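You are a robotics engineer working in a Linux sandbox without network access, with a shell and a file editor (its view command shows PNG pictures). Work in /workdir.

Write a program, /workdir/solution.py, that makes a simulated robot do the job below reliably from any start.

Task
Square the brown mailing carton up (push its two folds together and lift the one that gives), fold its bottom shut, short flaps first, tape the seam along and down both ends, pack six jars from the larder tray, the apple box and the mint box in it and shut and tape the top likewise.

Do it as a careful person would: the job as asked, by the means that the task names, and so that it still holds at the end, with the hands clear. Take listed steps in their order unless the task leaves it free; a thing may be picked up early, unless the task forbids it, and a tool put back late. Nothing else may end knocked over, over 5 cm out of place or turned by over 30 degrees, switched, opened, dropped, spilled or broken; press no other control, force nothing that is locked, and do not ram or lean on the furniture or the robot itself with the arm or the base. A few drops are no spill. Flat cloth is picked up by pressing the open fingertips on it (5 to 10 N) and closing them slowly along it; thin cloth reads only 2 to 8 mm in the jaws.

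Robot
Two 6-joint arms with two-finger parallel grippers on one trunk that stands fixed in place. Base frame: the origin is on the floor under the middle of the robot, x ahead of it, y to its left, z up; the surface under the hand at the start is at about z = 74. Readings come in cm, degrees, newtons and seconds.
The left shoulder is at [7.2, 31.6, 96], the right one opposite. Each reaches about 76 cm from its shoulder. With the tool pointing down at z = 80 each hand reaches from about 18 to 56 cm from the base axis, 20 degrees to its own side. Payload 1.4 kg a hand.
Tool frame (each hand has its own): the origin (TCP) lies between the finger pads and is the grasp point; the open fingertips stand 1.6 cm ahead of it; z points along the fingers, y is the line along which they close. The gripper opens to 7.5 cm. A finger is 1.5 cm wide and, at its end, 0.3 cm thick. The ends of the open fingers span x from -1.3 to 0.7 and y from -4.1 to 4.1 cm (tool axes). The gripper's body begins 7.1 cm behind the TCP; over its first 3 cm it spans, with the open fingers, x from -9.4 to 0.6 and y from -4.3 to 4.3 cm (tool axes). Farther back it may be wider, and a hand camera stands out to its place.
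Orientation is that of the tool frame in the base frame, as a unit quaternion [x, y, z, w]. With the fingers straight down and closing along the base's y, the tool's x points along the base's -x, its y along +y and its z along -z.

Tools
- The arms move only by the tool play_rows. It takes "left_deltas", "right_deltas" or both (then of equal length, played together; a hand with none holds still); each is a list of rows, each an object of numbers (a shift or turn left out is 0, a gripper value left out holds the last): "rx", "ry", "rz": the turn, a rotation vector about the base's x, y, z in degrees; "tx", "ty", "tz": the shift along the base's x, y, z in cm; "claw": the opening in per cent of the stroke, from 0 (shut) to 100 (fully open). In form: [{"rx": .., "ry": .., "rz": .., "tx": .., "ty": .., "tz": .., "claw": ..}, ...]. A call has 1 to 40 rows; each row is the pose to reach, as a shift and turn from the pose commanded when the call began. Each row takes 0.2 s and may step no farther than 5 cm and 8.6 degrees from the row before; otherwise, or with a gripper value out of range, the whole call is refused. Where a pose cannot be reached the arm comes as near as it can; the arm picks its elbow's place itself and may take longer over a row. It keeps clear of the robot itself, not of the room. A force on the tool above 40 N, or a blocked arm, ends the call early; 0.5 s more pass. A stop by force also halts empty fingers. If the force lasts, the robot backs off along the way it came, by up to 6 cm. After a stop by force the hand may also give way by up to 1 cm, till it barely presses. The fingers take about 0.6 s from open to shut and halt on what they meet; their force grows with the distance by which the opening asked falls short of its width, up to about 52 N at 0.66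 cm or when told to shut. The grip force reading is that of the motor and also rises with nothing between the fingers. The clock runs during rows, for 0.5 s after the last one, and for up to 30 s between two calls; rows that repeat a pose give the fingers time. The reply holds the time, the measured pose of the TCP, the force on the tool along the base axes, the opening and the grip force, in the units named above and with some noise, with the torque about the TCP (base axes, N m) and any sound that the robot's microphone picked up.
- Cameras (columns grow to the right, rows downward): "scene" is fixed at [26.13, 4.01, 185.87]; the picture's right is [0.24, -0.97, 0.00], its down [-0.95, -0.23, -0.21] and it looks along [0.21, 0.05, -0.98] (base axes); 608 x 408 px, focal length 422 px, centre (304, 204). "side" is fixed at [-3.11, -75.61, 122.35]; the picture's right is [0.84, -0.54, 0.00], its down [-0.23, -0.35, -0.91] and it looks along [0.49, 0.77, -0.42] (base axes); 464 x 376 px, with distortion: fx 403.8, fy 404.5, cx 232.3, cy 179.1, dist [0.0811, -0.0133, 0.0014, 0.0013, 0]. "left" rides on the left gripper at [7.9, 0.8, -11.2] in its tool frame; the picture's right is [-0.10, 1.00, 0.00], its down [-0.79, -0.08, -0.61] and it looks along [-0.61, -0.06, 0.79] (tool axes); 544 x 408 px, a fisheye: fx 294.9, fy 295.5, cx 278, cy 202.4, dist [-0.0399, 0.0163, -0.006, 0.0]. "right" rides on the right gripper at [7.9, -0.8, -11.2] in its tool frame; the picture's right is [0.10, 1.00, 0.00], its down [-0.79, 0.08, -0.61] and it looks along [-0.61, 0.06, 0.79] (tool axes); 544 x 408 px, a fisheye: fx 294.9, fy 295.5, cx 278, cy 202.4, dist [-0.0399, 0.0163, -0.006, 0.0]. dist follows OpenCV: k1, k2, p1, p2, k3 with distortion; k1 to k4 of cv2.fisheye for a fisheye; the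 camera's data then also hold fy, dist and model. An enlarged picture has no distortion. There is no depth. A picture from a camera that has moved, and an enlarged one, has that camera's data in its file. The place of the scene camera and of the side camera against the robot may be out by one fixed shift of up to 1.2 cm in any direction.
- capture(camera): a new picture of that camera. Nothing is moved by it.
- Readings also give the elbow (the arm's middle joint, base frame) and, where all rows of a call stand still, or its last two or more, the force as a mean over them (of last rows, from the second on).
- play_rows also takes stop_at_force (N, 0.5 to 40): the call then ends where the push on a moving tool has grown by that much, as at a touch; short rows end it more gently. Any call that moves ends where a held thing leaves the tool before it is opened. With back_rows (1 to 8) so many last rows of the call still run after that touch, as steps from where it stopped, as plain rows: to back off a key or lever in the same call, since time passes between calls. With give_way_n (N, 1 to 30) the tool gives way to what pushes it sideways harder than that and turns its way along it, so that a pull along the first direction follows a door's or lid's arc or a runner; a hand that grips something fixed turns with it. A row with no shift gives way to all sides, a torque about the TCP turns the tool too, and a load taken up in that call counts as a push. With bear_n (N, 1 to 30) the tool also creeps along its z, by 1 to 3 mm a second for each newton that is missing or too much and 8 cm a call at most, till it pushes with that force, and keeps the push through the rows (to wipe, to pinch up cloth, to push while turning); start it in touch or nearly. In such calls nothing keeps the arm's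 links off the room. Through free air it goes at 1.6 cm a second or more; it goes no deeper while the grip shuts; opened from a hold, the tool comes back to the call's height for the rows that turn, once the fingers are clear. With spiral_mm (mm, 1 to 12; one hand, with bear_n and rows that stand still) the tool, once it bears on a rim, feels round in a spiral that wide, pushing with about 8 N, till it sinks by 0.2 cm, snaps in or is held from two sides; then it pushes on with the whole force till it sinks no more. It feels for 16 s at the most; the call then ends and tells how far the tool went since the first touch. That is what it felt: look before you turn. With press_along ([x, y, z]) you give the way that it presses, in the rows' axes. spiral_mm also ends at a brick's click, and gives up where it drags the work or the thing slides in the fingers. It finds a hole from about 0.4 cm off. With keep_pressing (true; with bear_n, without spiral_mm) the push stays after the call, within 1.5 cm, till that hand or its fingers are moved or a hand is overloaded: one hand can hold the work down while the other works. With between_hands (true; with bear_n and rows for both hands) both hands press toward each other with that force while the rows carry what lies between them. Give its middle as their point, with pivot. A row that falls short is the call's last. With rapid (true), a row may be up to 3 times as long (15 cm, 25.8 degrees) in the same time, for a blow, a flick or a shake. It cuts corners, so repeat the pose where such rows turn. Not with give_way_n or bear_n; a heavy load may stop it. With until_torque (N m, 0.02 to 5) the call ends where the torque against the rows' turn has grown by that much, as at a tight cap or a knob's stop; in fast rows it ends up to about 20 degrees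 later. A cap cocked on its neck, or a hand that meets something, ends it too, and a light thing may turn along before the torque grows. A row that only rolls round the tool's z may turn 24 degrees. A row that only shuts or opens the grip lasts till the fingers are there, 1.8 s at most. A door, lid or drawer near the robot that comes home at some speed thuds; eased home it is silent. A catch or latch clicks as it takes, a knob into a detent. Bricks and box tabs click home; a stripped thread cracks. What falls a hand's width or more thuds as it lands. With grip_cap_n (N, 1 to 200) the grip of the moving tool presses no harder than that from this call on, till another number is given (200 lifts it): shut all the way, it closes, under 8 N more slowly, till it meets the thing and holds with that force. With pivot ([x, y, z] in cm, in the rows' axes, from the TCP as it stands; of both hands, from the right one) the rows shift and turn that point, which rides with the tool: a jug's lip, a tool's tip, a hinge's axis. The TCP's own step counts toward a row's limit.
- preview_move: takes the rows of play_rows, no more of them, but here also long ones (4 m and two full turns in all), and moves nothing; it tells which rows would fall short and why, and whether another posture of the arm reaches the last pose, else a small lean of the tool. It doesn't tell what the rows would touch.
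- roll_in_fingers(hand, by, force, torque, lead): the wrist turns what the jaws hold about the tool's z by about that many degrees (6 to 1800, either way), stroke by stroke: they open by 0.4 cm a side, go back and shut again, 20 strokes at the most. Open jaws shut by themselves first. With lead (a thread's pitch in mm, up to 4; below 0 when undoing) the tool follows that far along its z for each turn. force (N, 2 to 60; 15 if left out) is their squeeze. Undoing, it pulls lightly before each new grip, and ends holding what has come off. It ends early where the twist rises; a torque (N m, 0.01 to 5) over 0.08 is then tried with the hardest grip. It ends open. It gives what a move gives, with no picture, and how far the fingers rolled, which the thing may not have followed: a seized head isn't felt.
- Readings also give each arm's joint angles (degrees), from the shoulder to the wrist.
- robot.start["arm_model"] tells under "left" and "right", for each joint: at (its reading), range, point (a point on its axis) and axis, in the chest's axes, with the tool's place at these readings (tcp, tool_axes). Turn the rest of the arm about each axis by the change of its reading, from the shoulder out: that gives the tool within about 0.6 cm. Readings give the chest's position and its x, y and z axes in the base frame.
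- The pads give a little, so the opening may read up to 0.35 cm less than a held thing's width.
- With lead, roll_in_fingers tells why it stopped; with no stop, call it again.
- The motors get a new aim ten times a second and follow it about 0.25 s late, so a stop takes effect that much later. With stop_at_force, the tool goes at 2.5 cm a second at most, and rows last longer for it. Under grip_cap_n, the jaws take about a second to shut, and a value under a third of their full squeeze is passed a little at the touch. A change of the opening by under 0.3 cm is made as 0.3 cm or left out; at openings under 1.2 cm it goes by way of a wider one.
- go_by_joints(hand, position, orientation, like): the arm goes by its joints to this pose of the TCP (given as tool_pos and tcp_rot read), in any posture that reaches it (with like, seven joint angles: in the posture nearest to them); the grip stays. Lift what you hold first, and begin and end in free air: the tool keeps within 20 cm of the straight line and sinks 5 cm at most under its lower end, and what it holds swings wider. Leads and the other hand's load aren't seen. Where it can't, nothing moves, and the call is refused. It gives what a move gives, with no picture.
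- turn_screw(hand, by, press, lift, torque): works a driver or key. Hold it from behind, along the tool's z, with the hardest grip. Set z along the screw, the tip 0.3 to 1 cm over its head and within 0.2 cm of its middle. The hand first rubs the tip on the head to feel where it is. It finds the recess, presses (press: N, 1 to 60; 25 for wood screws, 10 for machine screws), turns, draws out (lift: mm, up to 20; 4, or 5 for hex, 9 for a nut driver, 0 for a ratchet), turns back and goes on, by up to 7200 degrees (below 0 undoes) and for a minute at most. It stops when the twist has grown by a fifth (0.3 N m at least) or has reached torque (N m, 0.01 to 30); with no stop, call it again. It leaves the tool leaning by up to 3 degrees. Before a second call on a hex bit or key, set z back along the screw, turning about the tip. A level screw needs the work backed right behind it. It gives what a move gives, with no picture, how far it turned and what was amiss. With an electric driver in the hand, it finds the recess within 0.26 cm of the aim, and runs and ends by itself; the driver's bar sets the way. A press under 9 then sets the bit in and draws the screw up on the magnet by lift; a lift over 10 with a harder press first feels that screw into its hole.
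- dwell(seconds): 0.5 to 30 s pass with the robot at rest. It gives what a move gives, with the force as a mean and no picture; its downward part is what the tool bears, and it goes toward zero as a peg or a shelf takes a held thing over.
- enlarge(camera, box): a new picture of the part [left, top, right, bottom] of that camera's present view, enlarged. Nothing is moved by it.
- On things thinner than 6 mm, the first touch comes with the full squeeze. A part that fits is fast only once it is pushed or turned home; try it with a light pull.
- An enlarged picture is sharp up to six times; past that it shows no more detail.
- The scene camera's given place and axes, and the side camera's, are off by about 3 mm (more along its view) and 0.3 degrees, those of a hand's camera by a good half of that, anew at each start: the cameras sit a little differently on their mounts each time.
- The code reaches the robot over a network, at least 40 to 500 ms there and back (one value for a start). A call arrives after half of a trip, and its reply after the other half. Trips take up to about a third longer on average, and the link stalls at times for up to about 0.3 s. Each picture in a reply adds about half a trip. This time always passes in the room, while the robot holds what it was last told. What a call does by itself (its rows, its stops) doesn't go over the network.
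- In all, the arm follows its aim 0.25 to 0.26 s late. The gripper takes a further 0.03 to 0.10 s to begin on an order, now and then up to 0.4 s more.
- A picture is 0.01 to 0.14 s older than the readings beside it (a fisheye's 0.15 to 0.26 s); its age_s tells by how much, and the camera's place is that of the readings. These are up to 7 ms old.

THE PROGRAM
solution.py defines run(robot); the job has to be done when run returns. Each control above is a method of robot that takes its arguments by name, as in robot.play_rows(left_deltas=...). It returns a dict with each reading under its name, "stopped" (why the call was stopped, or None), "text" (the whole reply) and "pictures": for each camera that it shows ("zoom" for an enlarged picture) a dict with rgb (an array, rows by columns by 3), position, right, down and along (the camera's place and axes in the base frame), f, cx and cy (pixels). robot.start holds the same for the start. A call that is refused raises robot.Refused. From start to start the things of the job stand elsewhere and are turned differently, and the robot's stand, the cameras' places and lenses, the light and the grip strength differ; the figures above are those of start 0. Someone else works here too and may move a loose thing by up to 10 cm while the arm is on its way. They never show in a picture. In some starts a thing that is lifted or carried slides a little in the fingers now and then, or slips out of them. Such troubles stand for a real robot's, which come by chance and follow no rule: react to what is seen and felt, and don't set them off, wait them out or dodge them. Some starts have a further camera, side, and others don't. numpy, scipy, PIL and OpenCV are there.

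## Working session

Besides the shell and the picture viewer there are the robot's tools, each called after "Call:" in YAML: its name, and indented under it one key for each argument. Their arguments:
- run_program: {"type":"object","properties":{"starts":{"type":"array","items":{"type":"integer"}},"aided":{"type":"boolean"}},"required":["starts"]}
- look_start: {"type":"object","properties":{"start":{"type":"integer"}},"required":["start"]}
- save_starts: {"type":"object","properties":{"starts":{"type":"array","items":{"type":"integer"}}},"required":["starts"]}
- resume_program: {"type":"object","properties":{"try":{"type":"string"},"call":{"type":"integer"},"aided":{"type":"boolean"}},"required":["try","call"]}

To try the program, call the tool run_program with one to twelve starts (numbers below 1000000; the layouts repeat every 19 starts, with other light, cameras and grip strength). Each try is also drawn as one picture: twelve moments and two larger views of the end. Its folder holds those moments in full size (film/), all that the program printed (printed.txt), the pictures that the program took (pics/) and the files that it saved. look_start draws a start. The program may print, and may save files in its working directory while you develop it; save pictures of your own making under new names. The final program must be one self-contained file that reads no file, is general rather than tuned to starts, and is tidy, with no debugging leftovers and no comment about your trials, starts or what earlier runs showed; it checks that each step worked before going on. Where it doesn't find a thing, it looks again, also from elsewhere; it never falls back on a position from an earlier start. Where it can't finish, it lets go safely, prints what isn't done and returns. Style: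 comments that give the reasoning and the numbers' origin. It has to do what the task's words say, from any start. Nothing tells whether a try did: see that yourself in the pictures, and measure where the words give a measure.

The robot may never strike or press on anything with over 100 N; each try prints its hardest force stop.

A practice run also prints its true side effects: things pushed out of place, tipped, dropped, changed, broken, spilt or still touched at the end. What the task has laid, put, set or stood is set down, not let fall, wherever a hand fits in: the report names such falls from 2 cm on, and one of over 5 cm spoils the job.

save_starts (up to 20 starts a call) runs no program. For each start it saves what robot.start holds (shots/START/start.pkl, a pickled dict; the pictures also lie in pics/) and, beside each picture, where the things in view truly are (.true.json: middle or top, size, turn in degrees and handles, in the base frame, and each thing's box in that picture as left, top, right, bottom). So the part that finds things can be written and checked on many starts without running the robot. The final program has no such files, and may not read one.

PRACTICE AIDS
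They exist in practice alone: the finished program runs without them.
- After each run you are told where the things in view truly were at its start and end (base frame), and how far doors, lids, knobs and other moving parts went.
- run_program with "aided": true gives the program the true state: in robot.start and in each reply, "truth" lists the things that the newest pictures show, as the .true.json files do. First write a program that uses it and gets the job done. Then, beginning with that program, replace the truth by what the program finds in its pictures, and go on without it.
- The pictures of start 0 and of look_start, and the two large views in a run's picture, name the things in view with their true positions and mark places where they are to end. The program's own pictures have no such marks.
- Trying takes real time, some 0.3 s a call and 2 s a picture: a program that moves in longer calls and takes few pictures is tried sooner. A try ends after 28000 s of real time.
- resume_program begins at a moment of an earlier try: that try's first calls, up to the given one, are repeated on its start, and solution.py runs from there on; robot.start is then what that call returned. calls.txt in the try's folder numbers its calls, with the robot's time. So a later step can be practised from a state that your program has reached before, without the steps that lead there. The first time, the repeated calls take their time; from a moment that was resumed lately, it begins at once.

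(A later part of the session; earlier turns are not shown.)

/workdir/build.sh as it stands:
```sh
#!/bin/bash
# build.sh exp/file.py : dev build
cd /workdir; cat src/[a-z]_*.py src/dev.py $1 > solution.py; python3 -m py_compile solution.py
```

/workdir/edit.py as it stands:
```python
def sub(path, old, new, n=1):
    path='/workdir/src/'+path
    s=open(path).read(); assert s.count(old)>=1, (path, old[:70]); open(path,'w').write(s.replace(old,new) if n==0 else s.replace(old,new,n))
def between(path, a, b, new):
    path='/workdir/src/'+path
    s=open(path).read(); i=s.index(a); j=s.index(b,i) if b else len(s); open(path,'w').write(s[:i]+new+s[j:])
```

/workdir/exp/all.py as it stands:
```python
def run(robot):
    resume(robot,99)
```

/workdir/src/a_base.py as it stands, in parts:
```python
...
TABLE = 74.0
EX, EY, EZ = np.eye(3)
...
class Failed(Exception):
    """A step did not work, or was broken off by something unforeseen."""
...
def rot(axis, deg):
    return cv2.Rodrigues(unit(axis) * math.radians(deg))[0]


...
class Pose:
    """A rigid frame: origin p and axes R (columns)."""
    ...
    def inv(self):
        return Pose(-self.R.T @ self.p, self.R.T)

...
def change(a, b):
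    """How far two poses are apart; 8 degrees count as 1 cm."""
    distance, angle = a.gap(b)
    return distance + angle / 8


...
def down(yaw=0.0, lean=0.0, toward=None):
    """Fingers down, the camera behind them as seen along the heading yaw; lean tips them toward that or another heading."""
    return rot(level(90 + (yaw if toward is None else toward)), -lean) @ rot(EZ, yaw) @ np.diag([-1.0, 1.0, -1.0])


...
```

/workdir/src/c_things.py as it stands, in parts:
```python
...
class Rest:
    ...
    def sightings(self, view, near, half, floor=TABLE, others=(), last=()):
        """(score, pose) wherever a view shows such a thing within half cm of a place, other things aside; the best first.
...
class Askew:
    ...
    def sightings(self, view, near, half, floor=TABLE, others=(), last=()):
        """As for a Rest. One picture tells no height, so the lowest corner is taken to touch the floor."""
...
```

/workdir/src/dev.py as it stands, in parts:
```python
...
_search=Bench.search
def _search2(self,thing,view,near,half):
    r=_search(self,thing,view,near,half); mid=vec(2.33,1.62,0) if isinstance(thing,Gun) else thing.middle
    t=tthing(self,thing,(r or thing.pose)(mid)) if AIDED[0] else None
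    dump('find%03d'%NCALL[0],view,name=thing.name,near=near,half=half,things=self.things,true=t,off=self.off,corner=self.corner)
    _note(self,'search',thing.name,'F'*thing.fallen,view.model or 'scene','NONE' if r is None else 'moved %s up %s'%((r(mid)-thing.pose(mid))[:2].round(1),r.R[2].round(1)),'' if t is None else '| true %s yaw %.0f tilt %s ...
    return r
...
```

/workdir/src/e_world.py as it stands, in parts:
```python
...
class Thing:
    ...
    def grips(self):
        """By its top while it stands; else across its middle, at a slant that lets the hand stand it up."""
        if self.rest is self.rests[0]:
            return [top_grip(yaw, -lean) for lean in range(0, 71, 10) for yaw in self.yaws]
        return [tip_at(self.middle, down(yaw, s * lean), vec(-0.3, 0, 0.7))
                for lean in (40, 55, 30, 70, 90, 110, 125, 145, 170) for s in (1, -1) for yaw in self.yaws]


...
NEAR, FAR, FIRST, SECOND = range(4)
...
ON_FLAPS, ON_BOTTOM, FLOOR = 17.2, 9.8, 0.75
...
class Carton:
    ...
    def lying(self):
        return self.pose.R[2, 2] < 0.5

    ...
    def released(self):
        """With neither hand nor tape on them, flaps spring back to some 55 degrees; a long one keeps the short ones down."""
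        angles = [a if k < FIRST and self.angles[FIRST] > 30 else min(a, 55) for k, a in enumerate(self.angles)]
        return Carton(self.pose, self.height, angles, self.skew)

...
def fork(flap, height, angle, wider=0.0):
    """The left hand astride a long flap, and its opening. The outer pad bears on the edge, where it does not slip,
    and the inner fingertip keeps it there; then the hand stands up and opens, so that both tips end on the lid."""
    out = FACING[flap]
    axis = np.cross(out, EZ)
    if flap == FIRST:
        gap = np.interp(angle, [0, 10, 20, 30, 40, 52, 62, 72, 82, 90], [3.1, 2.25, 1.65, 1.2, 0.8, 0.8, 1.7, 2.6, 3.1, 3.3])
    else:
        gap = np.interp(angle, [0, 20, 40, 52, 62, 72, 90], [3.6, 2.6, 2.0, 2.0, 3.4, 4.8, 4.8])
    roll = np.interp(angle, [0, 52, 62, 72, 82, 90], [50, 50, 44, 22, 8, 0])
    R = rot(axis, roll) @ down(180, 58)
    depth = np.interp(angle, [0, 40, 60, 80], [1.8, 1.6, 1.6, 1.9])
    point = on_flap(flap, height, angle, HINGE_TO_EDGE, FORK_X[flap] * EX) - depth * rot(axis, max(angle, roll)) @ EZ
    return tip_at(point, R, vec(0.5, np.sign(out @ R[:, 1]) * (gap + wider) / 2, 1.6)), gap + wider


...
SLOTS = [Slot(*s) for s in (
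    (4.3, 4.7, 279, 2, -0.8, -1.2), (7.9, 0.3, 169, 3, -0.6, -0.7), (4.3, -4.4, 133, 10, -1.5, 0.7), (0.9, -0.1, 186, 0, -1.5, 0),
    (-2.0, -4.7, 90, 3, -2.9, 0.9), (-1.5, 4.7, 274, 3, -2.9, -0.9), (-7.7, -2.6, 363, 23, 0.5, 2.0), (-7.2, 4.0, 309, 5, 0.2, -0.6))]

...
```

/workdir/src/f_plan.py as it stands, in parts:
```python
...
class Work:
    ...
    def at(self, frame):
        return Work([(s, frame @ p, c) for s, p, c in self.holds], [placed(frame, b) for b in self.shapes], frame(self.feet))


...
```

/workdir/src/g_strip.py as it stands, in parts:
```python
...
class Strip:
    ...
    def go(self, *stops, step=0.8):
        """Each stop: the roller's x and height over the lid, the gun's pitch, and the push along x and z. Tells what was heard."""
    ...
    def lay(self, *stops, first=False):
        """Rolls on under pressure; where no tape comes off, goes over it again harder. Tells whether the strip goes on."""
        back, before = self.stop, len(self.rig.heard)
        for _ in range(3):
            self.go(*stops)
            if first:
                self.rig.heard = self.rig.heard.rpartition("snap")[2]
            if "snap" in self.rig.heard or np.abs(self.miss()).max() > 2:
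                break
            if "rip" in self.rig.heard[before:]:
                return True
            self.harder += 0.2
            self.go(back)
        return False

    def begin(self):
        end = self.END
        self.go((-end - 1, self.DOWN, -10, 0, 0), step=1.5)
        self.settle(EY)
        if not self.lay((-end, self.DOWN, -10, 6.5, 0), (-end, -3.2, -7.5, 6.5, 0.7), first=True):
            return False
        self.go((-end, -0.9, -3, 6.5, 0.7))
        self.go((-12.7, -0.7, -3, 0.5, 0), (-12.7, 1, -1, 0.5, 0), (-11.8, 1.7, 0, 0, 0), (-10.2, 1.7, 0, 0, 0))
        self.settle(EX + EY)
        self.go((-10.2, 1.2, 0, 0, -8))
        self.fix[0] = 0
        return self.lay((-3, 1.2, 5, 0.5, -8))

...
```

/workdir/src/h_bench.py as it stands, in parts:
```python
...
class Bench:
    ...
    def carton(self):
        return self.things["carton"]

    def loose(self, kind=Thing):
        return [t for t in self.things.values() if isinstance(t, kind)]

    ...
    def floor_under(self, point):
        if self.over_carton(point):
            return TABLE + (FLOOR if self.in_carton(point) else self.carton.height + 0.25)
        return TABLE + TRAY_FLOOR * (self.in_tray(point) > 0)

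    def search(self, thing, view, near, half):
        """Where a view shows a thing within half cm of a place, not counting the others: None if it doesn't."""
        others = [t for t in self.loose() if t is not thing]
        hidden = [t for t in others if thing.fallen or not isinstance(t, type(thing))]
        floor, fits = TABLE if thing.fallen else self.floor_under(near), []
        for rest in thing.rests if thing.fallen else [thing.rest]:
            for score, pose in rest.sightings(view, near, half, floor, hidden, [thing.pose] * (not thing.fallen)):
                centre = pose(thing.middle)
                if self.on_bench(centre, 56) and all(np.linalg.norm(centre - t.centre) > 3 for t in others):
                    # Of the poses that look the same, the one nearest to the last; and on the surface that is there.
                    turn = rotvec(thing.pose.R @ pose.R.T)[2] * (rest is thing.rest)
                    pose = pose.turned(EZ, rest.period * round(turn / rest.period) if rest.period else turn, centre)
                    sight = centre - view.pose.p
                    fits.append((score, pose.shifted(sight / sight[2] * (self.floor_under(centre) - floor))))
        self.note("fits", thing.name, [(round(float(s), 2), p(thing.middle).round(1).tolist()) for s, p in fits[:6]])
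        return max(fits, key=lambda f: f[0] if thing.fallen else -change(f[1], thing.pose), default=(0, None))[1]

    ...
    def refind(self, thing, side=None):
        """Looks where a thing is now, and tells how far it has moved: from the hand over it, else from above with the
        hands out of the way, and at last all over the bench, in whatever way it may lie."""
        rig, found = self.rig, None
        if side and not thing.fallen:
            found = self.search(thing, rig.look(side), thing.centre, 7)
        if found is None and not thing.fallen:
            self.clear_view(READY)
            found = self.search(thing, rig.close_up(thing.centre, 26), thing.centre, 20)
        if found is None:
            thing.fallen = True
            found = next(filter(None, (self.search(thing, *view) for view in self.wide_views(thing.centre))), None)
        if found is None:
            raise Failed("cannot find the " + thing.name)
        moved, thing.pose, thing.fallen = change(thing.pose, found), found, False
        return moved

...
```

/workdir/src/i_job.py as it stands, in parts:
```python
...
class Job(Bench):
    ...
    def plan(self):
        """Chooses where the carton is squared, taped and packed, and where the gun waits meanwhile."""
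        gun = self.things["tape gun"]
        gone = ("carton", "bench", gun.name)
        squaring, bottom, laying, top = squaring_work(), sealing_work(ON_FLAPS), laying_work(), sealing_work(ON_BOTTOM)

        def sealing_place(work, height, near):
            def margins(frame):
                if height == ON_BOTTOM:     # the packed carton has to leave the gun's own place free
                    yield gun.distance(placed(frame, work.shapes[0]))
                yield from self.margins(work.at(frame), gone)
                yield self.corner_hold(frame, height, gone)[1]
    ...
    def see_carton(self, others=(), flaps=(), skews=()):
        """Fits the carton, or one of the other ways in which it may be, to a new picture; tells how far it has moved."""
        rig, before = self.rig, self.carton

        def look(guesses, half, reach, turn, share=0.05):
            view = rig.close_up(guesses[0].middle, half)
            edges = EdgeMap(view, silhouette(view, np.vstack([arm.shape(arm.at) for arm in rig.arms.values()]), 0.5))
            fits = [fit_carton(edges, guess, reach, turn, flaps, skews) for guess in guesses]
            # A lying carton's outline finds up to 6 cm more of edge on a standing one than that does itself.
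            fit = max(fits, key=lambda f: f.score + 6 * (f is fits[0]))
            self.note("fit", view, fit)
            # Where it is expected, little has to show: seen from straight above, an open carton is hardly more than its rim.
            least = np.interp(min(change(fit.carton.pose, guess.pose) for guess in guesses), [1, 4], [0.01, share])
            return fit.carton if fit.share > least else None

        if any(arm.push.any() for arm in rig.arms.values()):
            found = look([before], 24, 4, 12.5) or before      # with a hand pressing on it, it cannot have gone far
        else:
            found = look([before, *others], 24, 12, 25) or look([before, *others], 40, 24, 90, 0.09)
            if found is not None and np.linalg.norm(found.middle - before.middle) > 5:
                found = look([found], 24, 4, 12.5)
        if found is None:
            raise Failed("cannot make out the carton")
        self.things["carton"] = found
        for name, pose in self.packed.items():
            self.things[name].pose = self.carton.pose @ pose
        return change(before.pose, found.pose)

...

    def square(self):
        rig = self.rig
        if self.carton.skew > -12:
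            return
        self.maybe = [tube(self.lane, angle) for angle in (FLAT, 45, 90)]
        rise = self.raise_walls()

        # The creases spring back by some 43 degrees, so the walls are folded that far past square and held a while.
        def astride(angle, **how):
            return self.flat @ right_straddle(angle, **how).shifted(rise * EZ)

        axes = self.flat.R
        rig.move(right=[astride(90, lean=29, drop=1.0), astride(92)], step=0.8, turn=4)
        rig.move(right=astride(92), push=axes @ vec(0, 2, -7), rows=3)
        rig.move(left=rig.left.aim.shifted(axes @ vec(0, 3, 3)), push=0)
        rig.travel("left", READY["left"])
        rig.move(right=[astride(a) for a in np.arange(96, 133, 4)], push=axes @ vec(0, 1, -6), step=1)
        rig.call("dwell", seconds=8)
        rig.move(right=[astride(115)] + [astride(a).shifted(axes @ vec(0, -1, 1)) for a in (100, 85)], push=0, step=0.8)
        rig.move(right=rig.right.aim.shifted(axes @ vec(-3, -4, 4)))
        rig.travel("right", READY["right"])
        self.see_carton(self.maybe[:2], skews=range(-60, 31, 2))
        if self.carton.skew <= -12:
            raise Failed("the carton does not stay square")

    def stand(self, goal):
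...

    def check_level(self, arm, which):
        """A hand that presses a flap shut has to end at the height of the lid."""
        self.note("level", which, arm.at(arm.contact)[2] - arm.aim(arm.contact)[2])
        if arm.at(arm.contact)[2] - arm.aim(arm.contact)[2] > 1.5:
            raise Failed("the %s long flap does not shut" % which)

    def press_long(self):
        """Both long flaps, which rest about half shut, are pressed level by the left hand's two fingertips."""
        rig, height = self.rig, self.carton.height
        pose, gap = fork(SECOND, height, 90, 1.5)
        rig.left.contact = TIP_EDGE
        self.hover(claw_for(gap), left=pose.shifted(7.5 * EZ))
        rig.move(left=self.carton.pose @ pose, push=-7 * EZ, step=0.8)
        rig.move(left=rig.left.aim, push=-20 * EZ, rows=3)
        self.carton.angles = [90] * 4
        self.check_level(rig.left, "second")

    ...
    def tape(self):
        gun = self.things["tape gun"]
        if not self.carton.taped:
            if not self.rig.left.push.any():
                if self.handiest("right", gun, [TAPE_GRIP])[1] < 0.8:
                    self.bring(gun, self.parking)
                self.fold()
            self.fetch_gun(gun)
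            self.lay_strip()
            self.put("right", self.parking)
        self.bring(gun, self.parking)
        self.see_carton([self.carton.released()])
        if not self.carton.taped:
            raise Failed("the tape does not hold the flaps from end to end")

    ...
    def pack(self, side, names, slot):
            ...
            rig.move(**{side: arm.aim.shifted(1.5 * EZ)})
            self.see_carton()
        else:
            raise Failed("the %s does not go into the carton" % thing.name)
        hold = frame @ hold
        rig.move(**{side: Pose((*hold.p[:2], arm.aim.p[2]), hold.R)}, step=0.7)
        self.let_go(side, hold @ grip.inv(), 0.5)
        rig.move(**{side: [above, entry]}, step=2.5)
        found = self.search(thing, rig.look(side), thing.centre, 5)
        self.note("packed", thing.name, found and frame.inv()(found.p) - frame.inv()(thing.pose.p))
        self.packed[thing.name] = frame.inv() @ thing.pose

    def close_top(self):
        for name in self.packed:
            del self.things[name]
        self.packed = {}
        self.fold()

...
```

```bash
cd /workdir && cat > /tmp/e1.py <<'EOF'
exec(open('/workdir/edit.py').read())
# fork: the inner tip crosses the seam higher
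between('e_world.py','''    if flap == FIRST:
        gap = np.interp(angle, [0, 10''','''    R = rot(axis, roll) @ down(180, 58)''','''    if flap == FIRST:
        gap = np.interp(angle, [0, 10, 20, 30, 40, 52, 62, 72, 82, 90], [3.1, 2.25, 1.65, 1.2, 0.8, 0.8, 1.7, 2.6, 3.1, 3.3])
        roll = np.interp(angle, [52, 62, 72, 82, 90], [50, 44, 22, 8, 0])
    else:       # the inner tip has to cross the first flap's edge some 0.7 cm above it
        gap = np.interp(angle, [0, 20, 40, 52, 62, 72, 90], [3.6, 2.6, 2.0, 2.0, 3.4, 4.8, 4.8])
        roll = np.interp(angle, [52, 62, 72, 82, 90], [50, 36, 16, 5, 0])
''')
sub('e_world.py','''    (4.3, 4.7, 279, 2, -0.8, -1.2), (7.9, 0.3, 169, 3, -0.6, -0.7), (4.3, -4.4, 133, 10, -1.5, 0.7), (0.9, -0.1, 186, 0, -1.5, 0),
    (-2.0, -4.7, 90, 3, -2.9, 0.9), (-1.5, 4.7, 274, 3, -2.9, -0.9), (-7.7, -2.6, 363, 23, 0.5, 2.0), (-7.2, 4.0, 309, 5, 0.2, -0.6))]''',
'''    (4.3, 4.7, 279, 2, -0.8, -1.0), (7.9, 0.3, 169, 3, -0.7, -1.8), (4.3, -4.4, 133, 10, -2.1, 0.6), (0.9, -0.1, 186, 0, -1.4, 0.2),
    (-2.0, -4.7, 90, 3, -2.9, 0.9), (-1.5, 4.7, 274, 3, -2.9, -0.9), (-7.7, -2.6, 363, 23, 0.7, 2.3), (-7.2, 4.0, 309, 5, 0.2, -0.6))]''')
sub('e_world.py','for lean in (40, 55, 30, 70, 90, 110, 125, 145, 170)','for lean in (40, 55, 30, 70, 90, 110, 125, 145, 170, 10)')
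between('i_job.py','''    def check_level(self, arm, which):''','''    def press_long(self):''','''    def check_level(self, arm, which):
        """A hand that presses a flap shut has to end on the lid; one that stays behind has a fingertip caught in the seam."""
        miss = arm.at(arm.contact) - arm.aim(arm.contact)
        self.note("level", which, miss[2], miss @ self.carton.pose.R[:, 1])
        if miss[2] > 1.5 or arm is self.rig.left and abs(miss @ self.carton.pose.R[:, 1]) > 1.5:
            raise Failed("the %s long flap does not shut" % which)

''')
between('i_job.py','''        if not self.carton.taped:
            self.things["carton"] = self.carton.released()
        unsquared''','''        gun = self.things["tape gun"]
        if gun.fallen:''','''        others = self.maybe
        if not self.carton.taped and max(self.carton.angles) > 60:
            # The flaps have sprung back, unless the beginning of a strip holds them.
            others, self.things["carton"] = [self.carton] * (min(self.carton.angles) == 90), self.carton.released()
        unsquared = self.carton.lying and self.carton.height == ON_FLAPS
        self.see_carton(others, self.in_work, range(-88, 31, 4) if unsquared else ())
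''')
sub('i_job.py','''    def square(self):
        rig = self.rig
        if self.carton.skew > -12:
            return
        self.maybe''','''    def square(self):
        for _ in range(3):
            if self.carton.skew > -5:
                return
            self.set_creases()
        if self.carton.skew <= -10:
            raise Failed("the carton does not stay square")

    def set_creases(self):
        rig = self.rig
        self.maybe''')
sub('i_job.py','''skews=range(-60, 31, 2))
        if self.carton.skew <= -12:
            raise Failed("the carton does not stay square")
''','''skews=range(-60, 31, 2))
''')
between('i_job.py','''        found = self.search(thing, rig.look(side), thing.centre, 5)''','''    def close_top(self):''','''        # It was felt to go down to the floor. Glare or a flap may hide it now, so it is amiss only if it is seen lying.
        view = rig.look(side)
        found = self.search(thing, view, thing.centre, 5) or self.search(thing, view, thing.centre, 7, True)
        self.note("packed", thing.name, found and frame.inv()(found.p) - frame.inv()(thing.pose.p))
        thing.pose = found or thing.pose
        if thing.rest is not thing.rests[0]:
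            raise Failed("the %s has fallen over in the carton" % thing.name)
        self.packed[thing.name] = frame.inv() @ thing.pose

''')
between('h_bench.py','''    def search(self, thing, view, near, half):''','''                centre = pose(thing.middle)''','''    def search(self, thing, view, near, half, fallen=False):
        """Where a view shows a thing within half cm of a place, not counting the others: None if it doesn't."""
        others = [t for t in self.loose() if t is not thing]
        hidden = [t for t in others if fallen or not isinstance(t, type(thing))]
        floor, fits = TABLE if fallen else self.floor_under(near), []
        for rest in thing.rests if fallen else [thing.rest]:
            for score, pose in rest.sightings(view, near, half, floor, hidden, [thing.pose] * (not fallen)):
''')
sub('h_bench.py','key=lambda f: f[0] if thing.fallen else','key=lambda f: f[0] if fallen else')
sub('h_bench.py','(self.search(thing, *view) for view','(self.search(thing, *view, True) for view')
sub('dev.py','''def _search2(self,thing,view,near,half):
    r=_search(self,thing,view,near,half)''','''def _search2(self,thing,view,near,half,fallen=False):
    r=_search(self,thing,view,near,half,fallen)''')
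sub('dev.py',"'F'*thing.fallen","'F'*fallen")
sub('g_strip.py','''            return False
        self.go((-end, -0.9, -3, 6.5, 0.7))''','''            return False
        # Pressed on the wall the roller reads 0.45 cm too deep; more than that, and the lid begins further on.
        self.frame = self.frame @ Pose(np.clip(-0.7 * (self.miss()[0] + 0.45), -0.4, 0.6) * EX)
        self.go((-end, -0.9, -3, 6.5, 0.7))''')
sub('g_strip.py','''        return self.lay((-3, 1.2, 5, 0.5, -8))''','''        return np.abs(self.miss()).max() < 2 and self.lay((-3, 1.2, 5, 0.5, -8))''')
sub('i_job.py','''            least = np.interp(min(change(fit.carton.pose, guess.pose) for guess in guesses), [1, 4], [0.01, share])''','''            least = np.interp(min(change(fit.carton.pose, guess.pose) for guess in [before, *others]), [1, 4], [0.01, share])''')
sub('i_job.py','''                found = look([found], 24, 4, 12.5)''','''                found = look([found], 24, 4, 12.5, 0.035)''')
EOF
python3 /tmp/e1.py; grep -n "\.fallen" src/[a-i]*.py | cut -c1-140; grep -n "search(" *.py | grep -v "^solution\|re.search" | cut -c1-100; ./build.sh exp/all.py && OMP_NUM_THREADS=1 timeout 500 python3 dryall.py 3 | tail -8
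```

```text
src/e_world.py:32:        self.name, self.pose, self.home, self.fallen = name, pose, None, False
src/h_bench.py:125:        if side and not thing.fallen:
src/h_bench.py:127:        if found is None and not thing.fallen:
src/h_bench.py:131:            thing.fallen = True
src/h_bench.py:135:        moved, thing.pose, thing.fallen = change(thing.pose, found), found, False
src/h_bench.py:207:            thing.fallen, misses = True, misses + 1
src/h_bench.py:337:            gun.fallen = True
src/h_bench.py:353:            self.things[thing.name], thing.fallen = thing, True
src/i_job.py:564:        if gun.fallen:
src/i_job.py:567:                box.fallen = True
src/i_job.py:571:                if thing.fallen:
k.py:11:    gun.fallen=True; gun.pose=job.search(gun,v,D['near'],D['half']); t0=time.time()
pk.py:13:        t=job.things[name]; f=job.search(t,v,t.centre,5)
pk2.py:11:        least=t.rests[0].least; t.rests[0].least=0.05; FITS.clear(); f=job.search(t,v,t.ce
pk2.py:12:        t.fallen=True; f=job.search(t,v,t.centre,7)
LAYOUT 3 (24, 26.5) time 759 calls 347
[1] 0s margins 2.36 2.15 3.2 7.37 2.05
[1] 0s shift tape gun 16 True 2.65 ('right', array([ 33.4, -44. ,  76.9]), array([0., 0., 1.]))
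[224] 0s shift apple box 15 True 1.24 ('right', array([ 44. , -48. ,  77.6]), array([0., 0., 1.]))
[249] 0s shift mint box 12 True 3.67 ('right', array([ 44. , -48. ,  77.6]), array([0., 0., 1.]))
[335] 0s shift tape gun 16 True 2.65 ('right', array([ 52.7, -29.8,  76.9]), array([0., 0., 1.]))
```

Call:
resume_program:
  try: "073_start200"
  call: 408

```text
start 200: the program ran to its end; ended at 1197 s after 94 calls; force stops 0; side effects: none; picture: runs/075_start200/film.png
truly, at the start (base frame, cm): brown mailing carton middle [37.1, 5.1, 74.2], turned -98.0 degrees; jar middle [36.6, 27.3, 77.7], turned -90.0 degrees; brown mailing carton inside top [32.9, 5.7, 81.8], turned -98.0 degrees; jar middle [52.4, 35.7, 77.7], turned -90.0 degrees; jar middle [36.6, 35.7, 77.7], turned -99.0 degrees; jar middle [52.4, 27.3, 77.7], turned -81.0 degrees; jar middle [44.5, 35.7, 77.7], turned -81.0 degrees; jar middle [44.5, 27.3, 77.7], turned -99.0 degrees; apple box middle [38.1, -44.0, 77.6], turned -94.0 degrees; mint box middle [54.6, -44.8, 77.6], turned -81.0 degrees; brown mailing carton back bottom flap middle [26.4, -8.5, 75.1], turned to 0.0 degrees (shut 90.0, open 0.0); brown mailing carton right bottom flap middle [26.3, -12.0, 74.4], turned to -0.0 degrees (shut 90.0, open 0.0); brown mailing carton back wall middle [34.9, -9.7, 75.1], turned to 178.0 degrees (shut 90.0, open 0.0); brown mailing carton right wall middle [34.4, -13.2, 74.4], turned to 2.0 degrees (shut 90.0, open 0.0); brown mailing carton front bottom flap middle [28.5, 6.4, 74.2], turned to 0.0 degrees (shut 90.0, open 0.0); brown mailing carton left bottom flap middle [29.4, 9.8, 74.8], turned to 0.0 degrees (shut 90.0, open 0.0)
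truly, at the end (base frame, cm): brown mailing carton middle [44.8, 2.8, 79.0], turned -47.0 degrees; jar middle [32.9, -2.3, 78.0], turned -41.0 degrees; brown mailing carton inside top [39.2, -2.4, 74.8], turned -47.0 degrees; jar middle [33.3, 2.7, 78.0], turned -148.0 degrees; jar middle [39.7, 2.6, 78.0], turned -172.0 degrees; jar middle [38.2, -2.2, 77.6], turned -140.0 degrees; jar middle [43.5, -1.4, 77.9], turned 97.0 degrees; jar middle [36.8, -7.0, 77.8], turned 14.0 degrees; apple box middle [46.4, -6.4, 78.3], turned -43.0 degrees; mint box middle [41.4, -10.5, 78.3], turned -97.0 degrees; larder tray middle [44.5, 31.5, 74.7], turned -90.0 degrees; red tape gun middle [48.5, -27.6, 76.9], turned -11.0 degrees; brown mailing carton back wall middle [34.0, -8.1, 79.0], turned to 92.6 degrees (shut 90.0, open 0.0); brown mailing carton back top flap middle [36.8, -5.5, 83.8], turned to 90.3 degrees (shut 90.0, open 0.0); brown mailing carton left wall middle [31.8, 5.6, 79.0], turned to 87.4 degrees (shut 90.0, open 0.0); brown mailing carton right top flap middle [44.3, -8.1, 83.4], turned to 90.0 degrees (shut 90.0, open 0.0)
truly, parts that move: brown mailing carton back bottom flap turns from 90 (shut) to 0 (open) degrees: 0 at the start, -11.6 to 90.4 on the way, 90 at the end; brown mailing carton right bottom flap turns from 90 (shut) to 0 (open) degrees: -0 at the start, -0 to 106 on the way, 89.7 at the end; brown mailing carton back wall turns from 90 (shut) to 0 (open) degrees: 178 at the start, 45 to 178 on the way, 92.6 at the end; brown mailing carton right wall turns from 90 (shut) to 0 (open) degrees: 2 at the start, 2 to 135 on the way, 87.4 at the end; brown mailing carton front bottom flap turns from 90 (shut) to 0 (open) degrees: 0 at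 the start, -0.6 to 90.3 on the way, 90 at the end; brown mailing carton left bottom flap turns from 90 (shut) to 0 (open) degrees: 0 at the start, 0 to 99.9 on the way, 89.7 at the end; brown mailing carton back top flap turns from 90 (shut) to 0 (open) degrees: 0 at the start, 0 to 90.3 on the way, 90.3 at the end; brown mailing carton left top flap turns from 90 (shut) to 0 (open) degrees: 0 at the start, 0 to 96.7 on the way, 90 at the end
DONE up to 18
```

Call:
resume_program:
  try: "073_start207"
  call: 377

```text
start 207: the program ran to its end; ended at 1105 s after 94 calls; force stops 0; side effects: none; picture: runs/076_start207/film.png
truly, at the start (base frame, cm): brown mailing carton middle [41.9, 4.4, 74.2], turned -64.0 degrees; jar middle [49.5, 27.3, 77.7], turned -99.0 degrees; brown mailing carton inside top [38.1, 2.5, 81.8], turned -64.0 degrees; jar middle [41.6, 35.7, 77.7], turned -99.0 degrees; jar middle [49.5, 35.7, 77.7], turned -81.0 degrees; jar middle [57.4, 35.7, 77.7], turned -90.0 degrees; jar middle [57.4, 27.3, 77.7], turned -81.0 degrees; jar middle [41.6, 27.3, 77.7], turned -90.0 degrees; apple box middle [46.9, -43.6, 77.6], turned -105.0 degrees; mint box middle [56.9, -42.1, 77.6], turned -77.0 degrees; brown mailing carton front bottom flap middle [34.2, 0.5, 74.2], turned to 0.0 degrees (shut 90.0, open 0.0); brown mailing carton left bottom flap middle [33.0, 3.9, 74.8], turned to 0.0 degrees (shut 90.0, open 0.0); brown mailing carton back bottom flap middle [40.8, -12.9, 75.1], turned to 0.0 degrees (shut 90.0, open 0.0); brown mailing carton left wall middle [40.4, 7.5, 74.8], turned to 2.0 degrees (shut 90.0, open 0.0); brown mailing carton back wall middle [48.6, -9.1, 75.1], turned to 178.0 degrees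 (shut 90.0, open 0.0); brown mailing carton left top flap middle [47.8, 11.2, 74.8], turned to 0.0 degrees (shut 90.0, open 0.0)
truly, at the end (base frame, cm): brown mailing carton middle [46.3, 4.0, 79.0], turned -47.0 degrees; jar middle [34.5, -1.7, 78.0], turned -36.0 degrees; brown mailing carton inside top [40.8, -1.3, 74.8], turned -47.0 degrees; jar middle [35.1, 3.8, 78.0], turned -156.0 degrees; jar middle [41.2, 4.5, 78.0], turned -114.0 degrees; jar middle [40.3, -0.9, 77.6], turned -121.0 degrees; jar middle [45.2, 0.3, 77.9], turned -112.0 degrees; jar middle [38.6, -5.6, 77.8], turned 61.0 degrees; apple box middle [48.4, -5.3, 78.3], turned -44.0 degrees; mint box middle [43.3, -9.4, 78.3], turned -98.0 degrees; larder tray middle [49.5, 31.5, 74.7], turned -90.0 degrees; red tape gun middle [53.2, -28.6, 76.9], turned -9.0 degrees; brown mailing carton left wall middle [33.3, 6.6, 79.0], turned to 87.6 degrees (shut 90.0, open 0.0); brown mailing carton back wall middle [35.6, -7.0, 79.0], turned to 92.4 degrees (shut 90.0, open 0.0); brown mailing carton back top flap middle [38.4, -4.4, 83.8], turned to 90.3 degrees (shut 90.0, open 0.0); brown mailing carton left top flap middle [36.0, 4.0, 83.4], turned to 90.0 degrees (shut 90.0, open 0.0)
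truly, parts that move: brown mailing carton front bottom flap turns from 90 (shut) to 0 (open) degrees: 0 at the start, -1.5 to 90.3 on the way, 90 at the end; brown mailing carton left bottom flap turns from 90 (shut) to 0 (open) degrees: 0 at the start, 0 to 106.1 on the way, 89.7 at the end; brown mailing carton back bottom flap turns from 90 (shut) to 0 (open) degrees: 0 at the start, -13.1 to 90.4 on the way, 90 at the end; brown mailing carton left wall turns from 90 (shut) to 0 (open) degrees: 2 at the start, 2 to 135 on the way, 87.6 at the end; brown mailing carton back wall turns from 90 (shut) to 0 (open) degrees: 178 at the start, 45 to 178 on the way, 92.4 at the end; brown mailing carton left top flap turns from 90 (shut) to 0 (open) degrees: 0 at the start, 0 to 98.6 on the way, 90 at the end; brown mailing carton front top flap turns from 90 (shut) to 0 (open) degrees: 0 at the start, -11.7 to 90.4 on the way, 90.3 at the end; brown mailing carton back top flap turns from 90 (shut) to 0 (open) degrees: 0 at the start, -1.1 to 90.3 on the way, 90.3 at the end
DONE up to 18
```

```bash
cd /workdir; for d in runs/075_* runs/076_*; do echo == $d; grep "level\|MISHAP\|strip\|DONE\|FAILED\|(-10.2, 1.2)" $d/log.txt | cut -c1-120; done
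```

```text
== runs/075_start200
[435] 1033s level first -0.22 1.17
[446] 1057s level second -0.69 0.1
[461] 1094s roller (-10.2, 1.2) [ 0.2  -0.46  0.4 ]
[474] 1122s strip True 1.0
DONE up to 18
== runs/076_start207
[404] 945s level first 0.17 0.68
[415] 969s level second -0.33 0.45
[430] 1006s roller (-10.2, 1.2) [-0.09 -0.11  0.01]
[443] 1033s strip True 1.0
DONE up to 18
```

View /workdir/runs/076_start207/film.png

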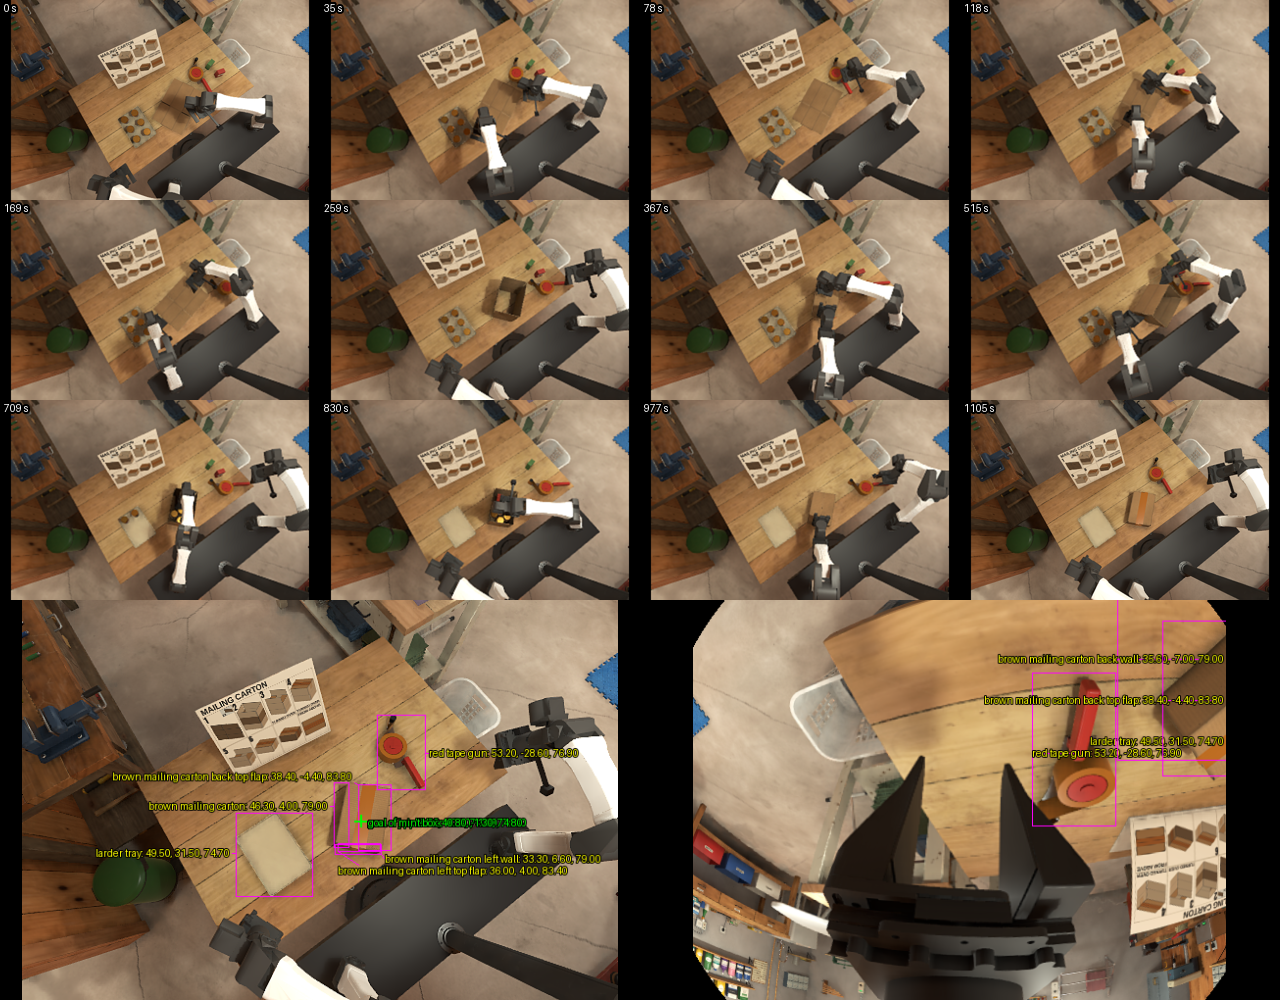

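```bash
cd /workdir
grep -n "note(" src/[a-i]_*.py | cut -c1-170; sed -n 1,60p src/a_base.py
```

```text
src/c_things.py:229:        Bench.note(None, "askew", round(score(pose)), pose(HUB).round(1), pose.R[2].round(2))
src/c_things.py:242:    Bench.note(None, "hub", shift, float(scores.max()))
src/g_strip.py:40:        Bench.note(self, "roller", self.stop[:2], self.miss())
src/h_bench.py:102:        self.note("fits", thing.name, [(round(float(s), 2), p(thing.middle).round(1).tolist()) for s, p in fits[:6]])
src/h_bench.py:264:        self.note("shift", thing.name, len(now), direct, margin, move and (move[1][0], move[0](thing.middle).round(1), move[0].R[2].round(1)))
src/h_bench.py:308:        self.note("drag", side, top, shift, first.R[:, 2], margin)
src/h_bench.py:328:            self.note("right gun", gun.pose(HUB), gun.pose.R[2], handy)
src/i_job.py:56:        self.note("margins", a, b, c, d, e)
src/i_job.py:89:            self.note("fit", view, fit)
src/i_job.py:188:            self.note("shrunk", rise, span, shrunk)
src/i_job.py:370:        self.note("level", which, miss[2], miss @ self.carton.pose.R[:, 1])
src/i_job.py:411:        self.note("strip", whole, strip.harder)
src/i_job.py:507:            self.note("blocked", frame.inv()(arm.at.p) - hold.p)
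src/i_job.py:519:        self.note("packed", thing.name, found and frame.inv()(found.p) - frame.inv()(thing.pose.p))
src/i_job.py:585:                self.note("MISHAP", mishap)
import collections
import contextlib
import functools
import itertools
import math
import re

import cv2
import numpy as np
from scipy import ndimage, optimize, spatial
from scipy.spatial.transform import Rotation

TABLE = 74.0
EX, EY, EZ = np.eye(3)
SIDES = ("left", "right")

# The carton, outside: long and short walls, their height, and the flaps (half a short wall).
LONG, WIDE, DEEP, FLAP, CARD = 22.0, 15.0, 9.6, 7.5, 0.35
FLAT_LONG, FLAT_WIDE = LONG + WIDE + 0.1, DEEP + 2 * FLAP + 0.2

TAPE_WIDTH = 4.8
STROKE = 7.5                      # the gripper's widest opening
TIP = np.array([-0.3, 0, 1.6])    # middle of the shut fingertips in the tool's frame


class Failed(Exception):
    """A step did not work, or was broken off by something unforeseen."""


# ------------------------------------------------------------------ geometry

def vec(*a):
    return np.array(a, float)


def unit(v):
    v = np.asarray(v, float)
    return v / np.linalg.norm(v)


def rot(axis, deg):
    return cv2.Rodrigues(unit(axis) * math.radians(deg))[0]


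def rotvec(R):
    """Rotation vector in degrees."""
    return np.degrees(Rotation.from_matrix(R).as_rotvec())


def from_rotvec(v):
    return cv2.Rodrigues(np.radians(v))[0]


def heading(v):
    return math.degrees(math.atan2(v[1], v[0]))


def level(deg):
    return vec(math.cos(math.radians(deg)), math.sin(math.radians(deg)), 0)
```

```bash
cd /workdir && ./build.sh exp/all.py
```

```text
(no output)
```

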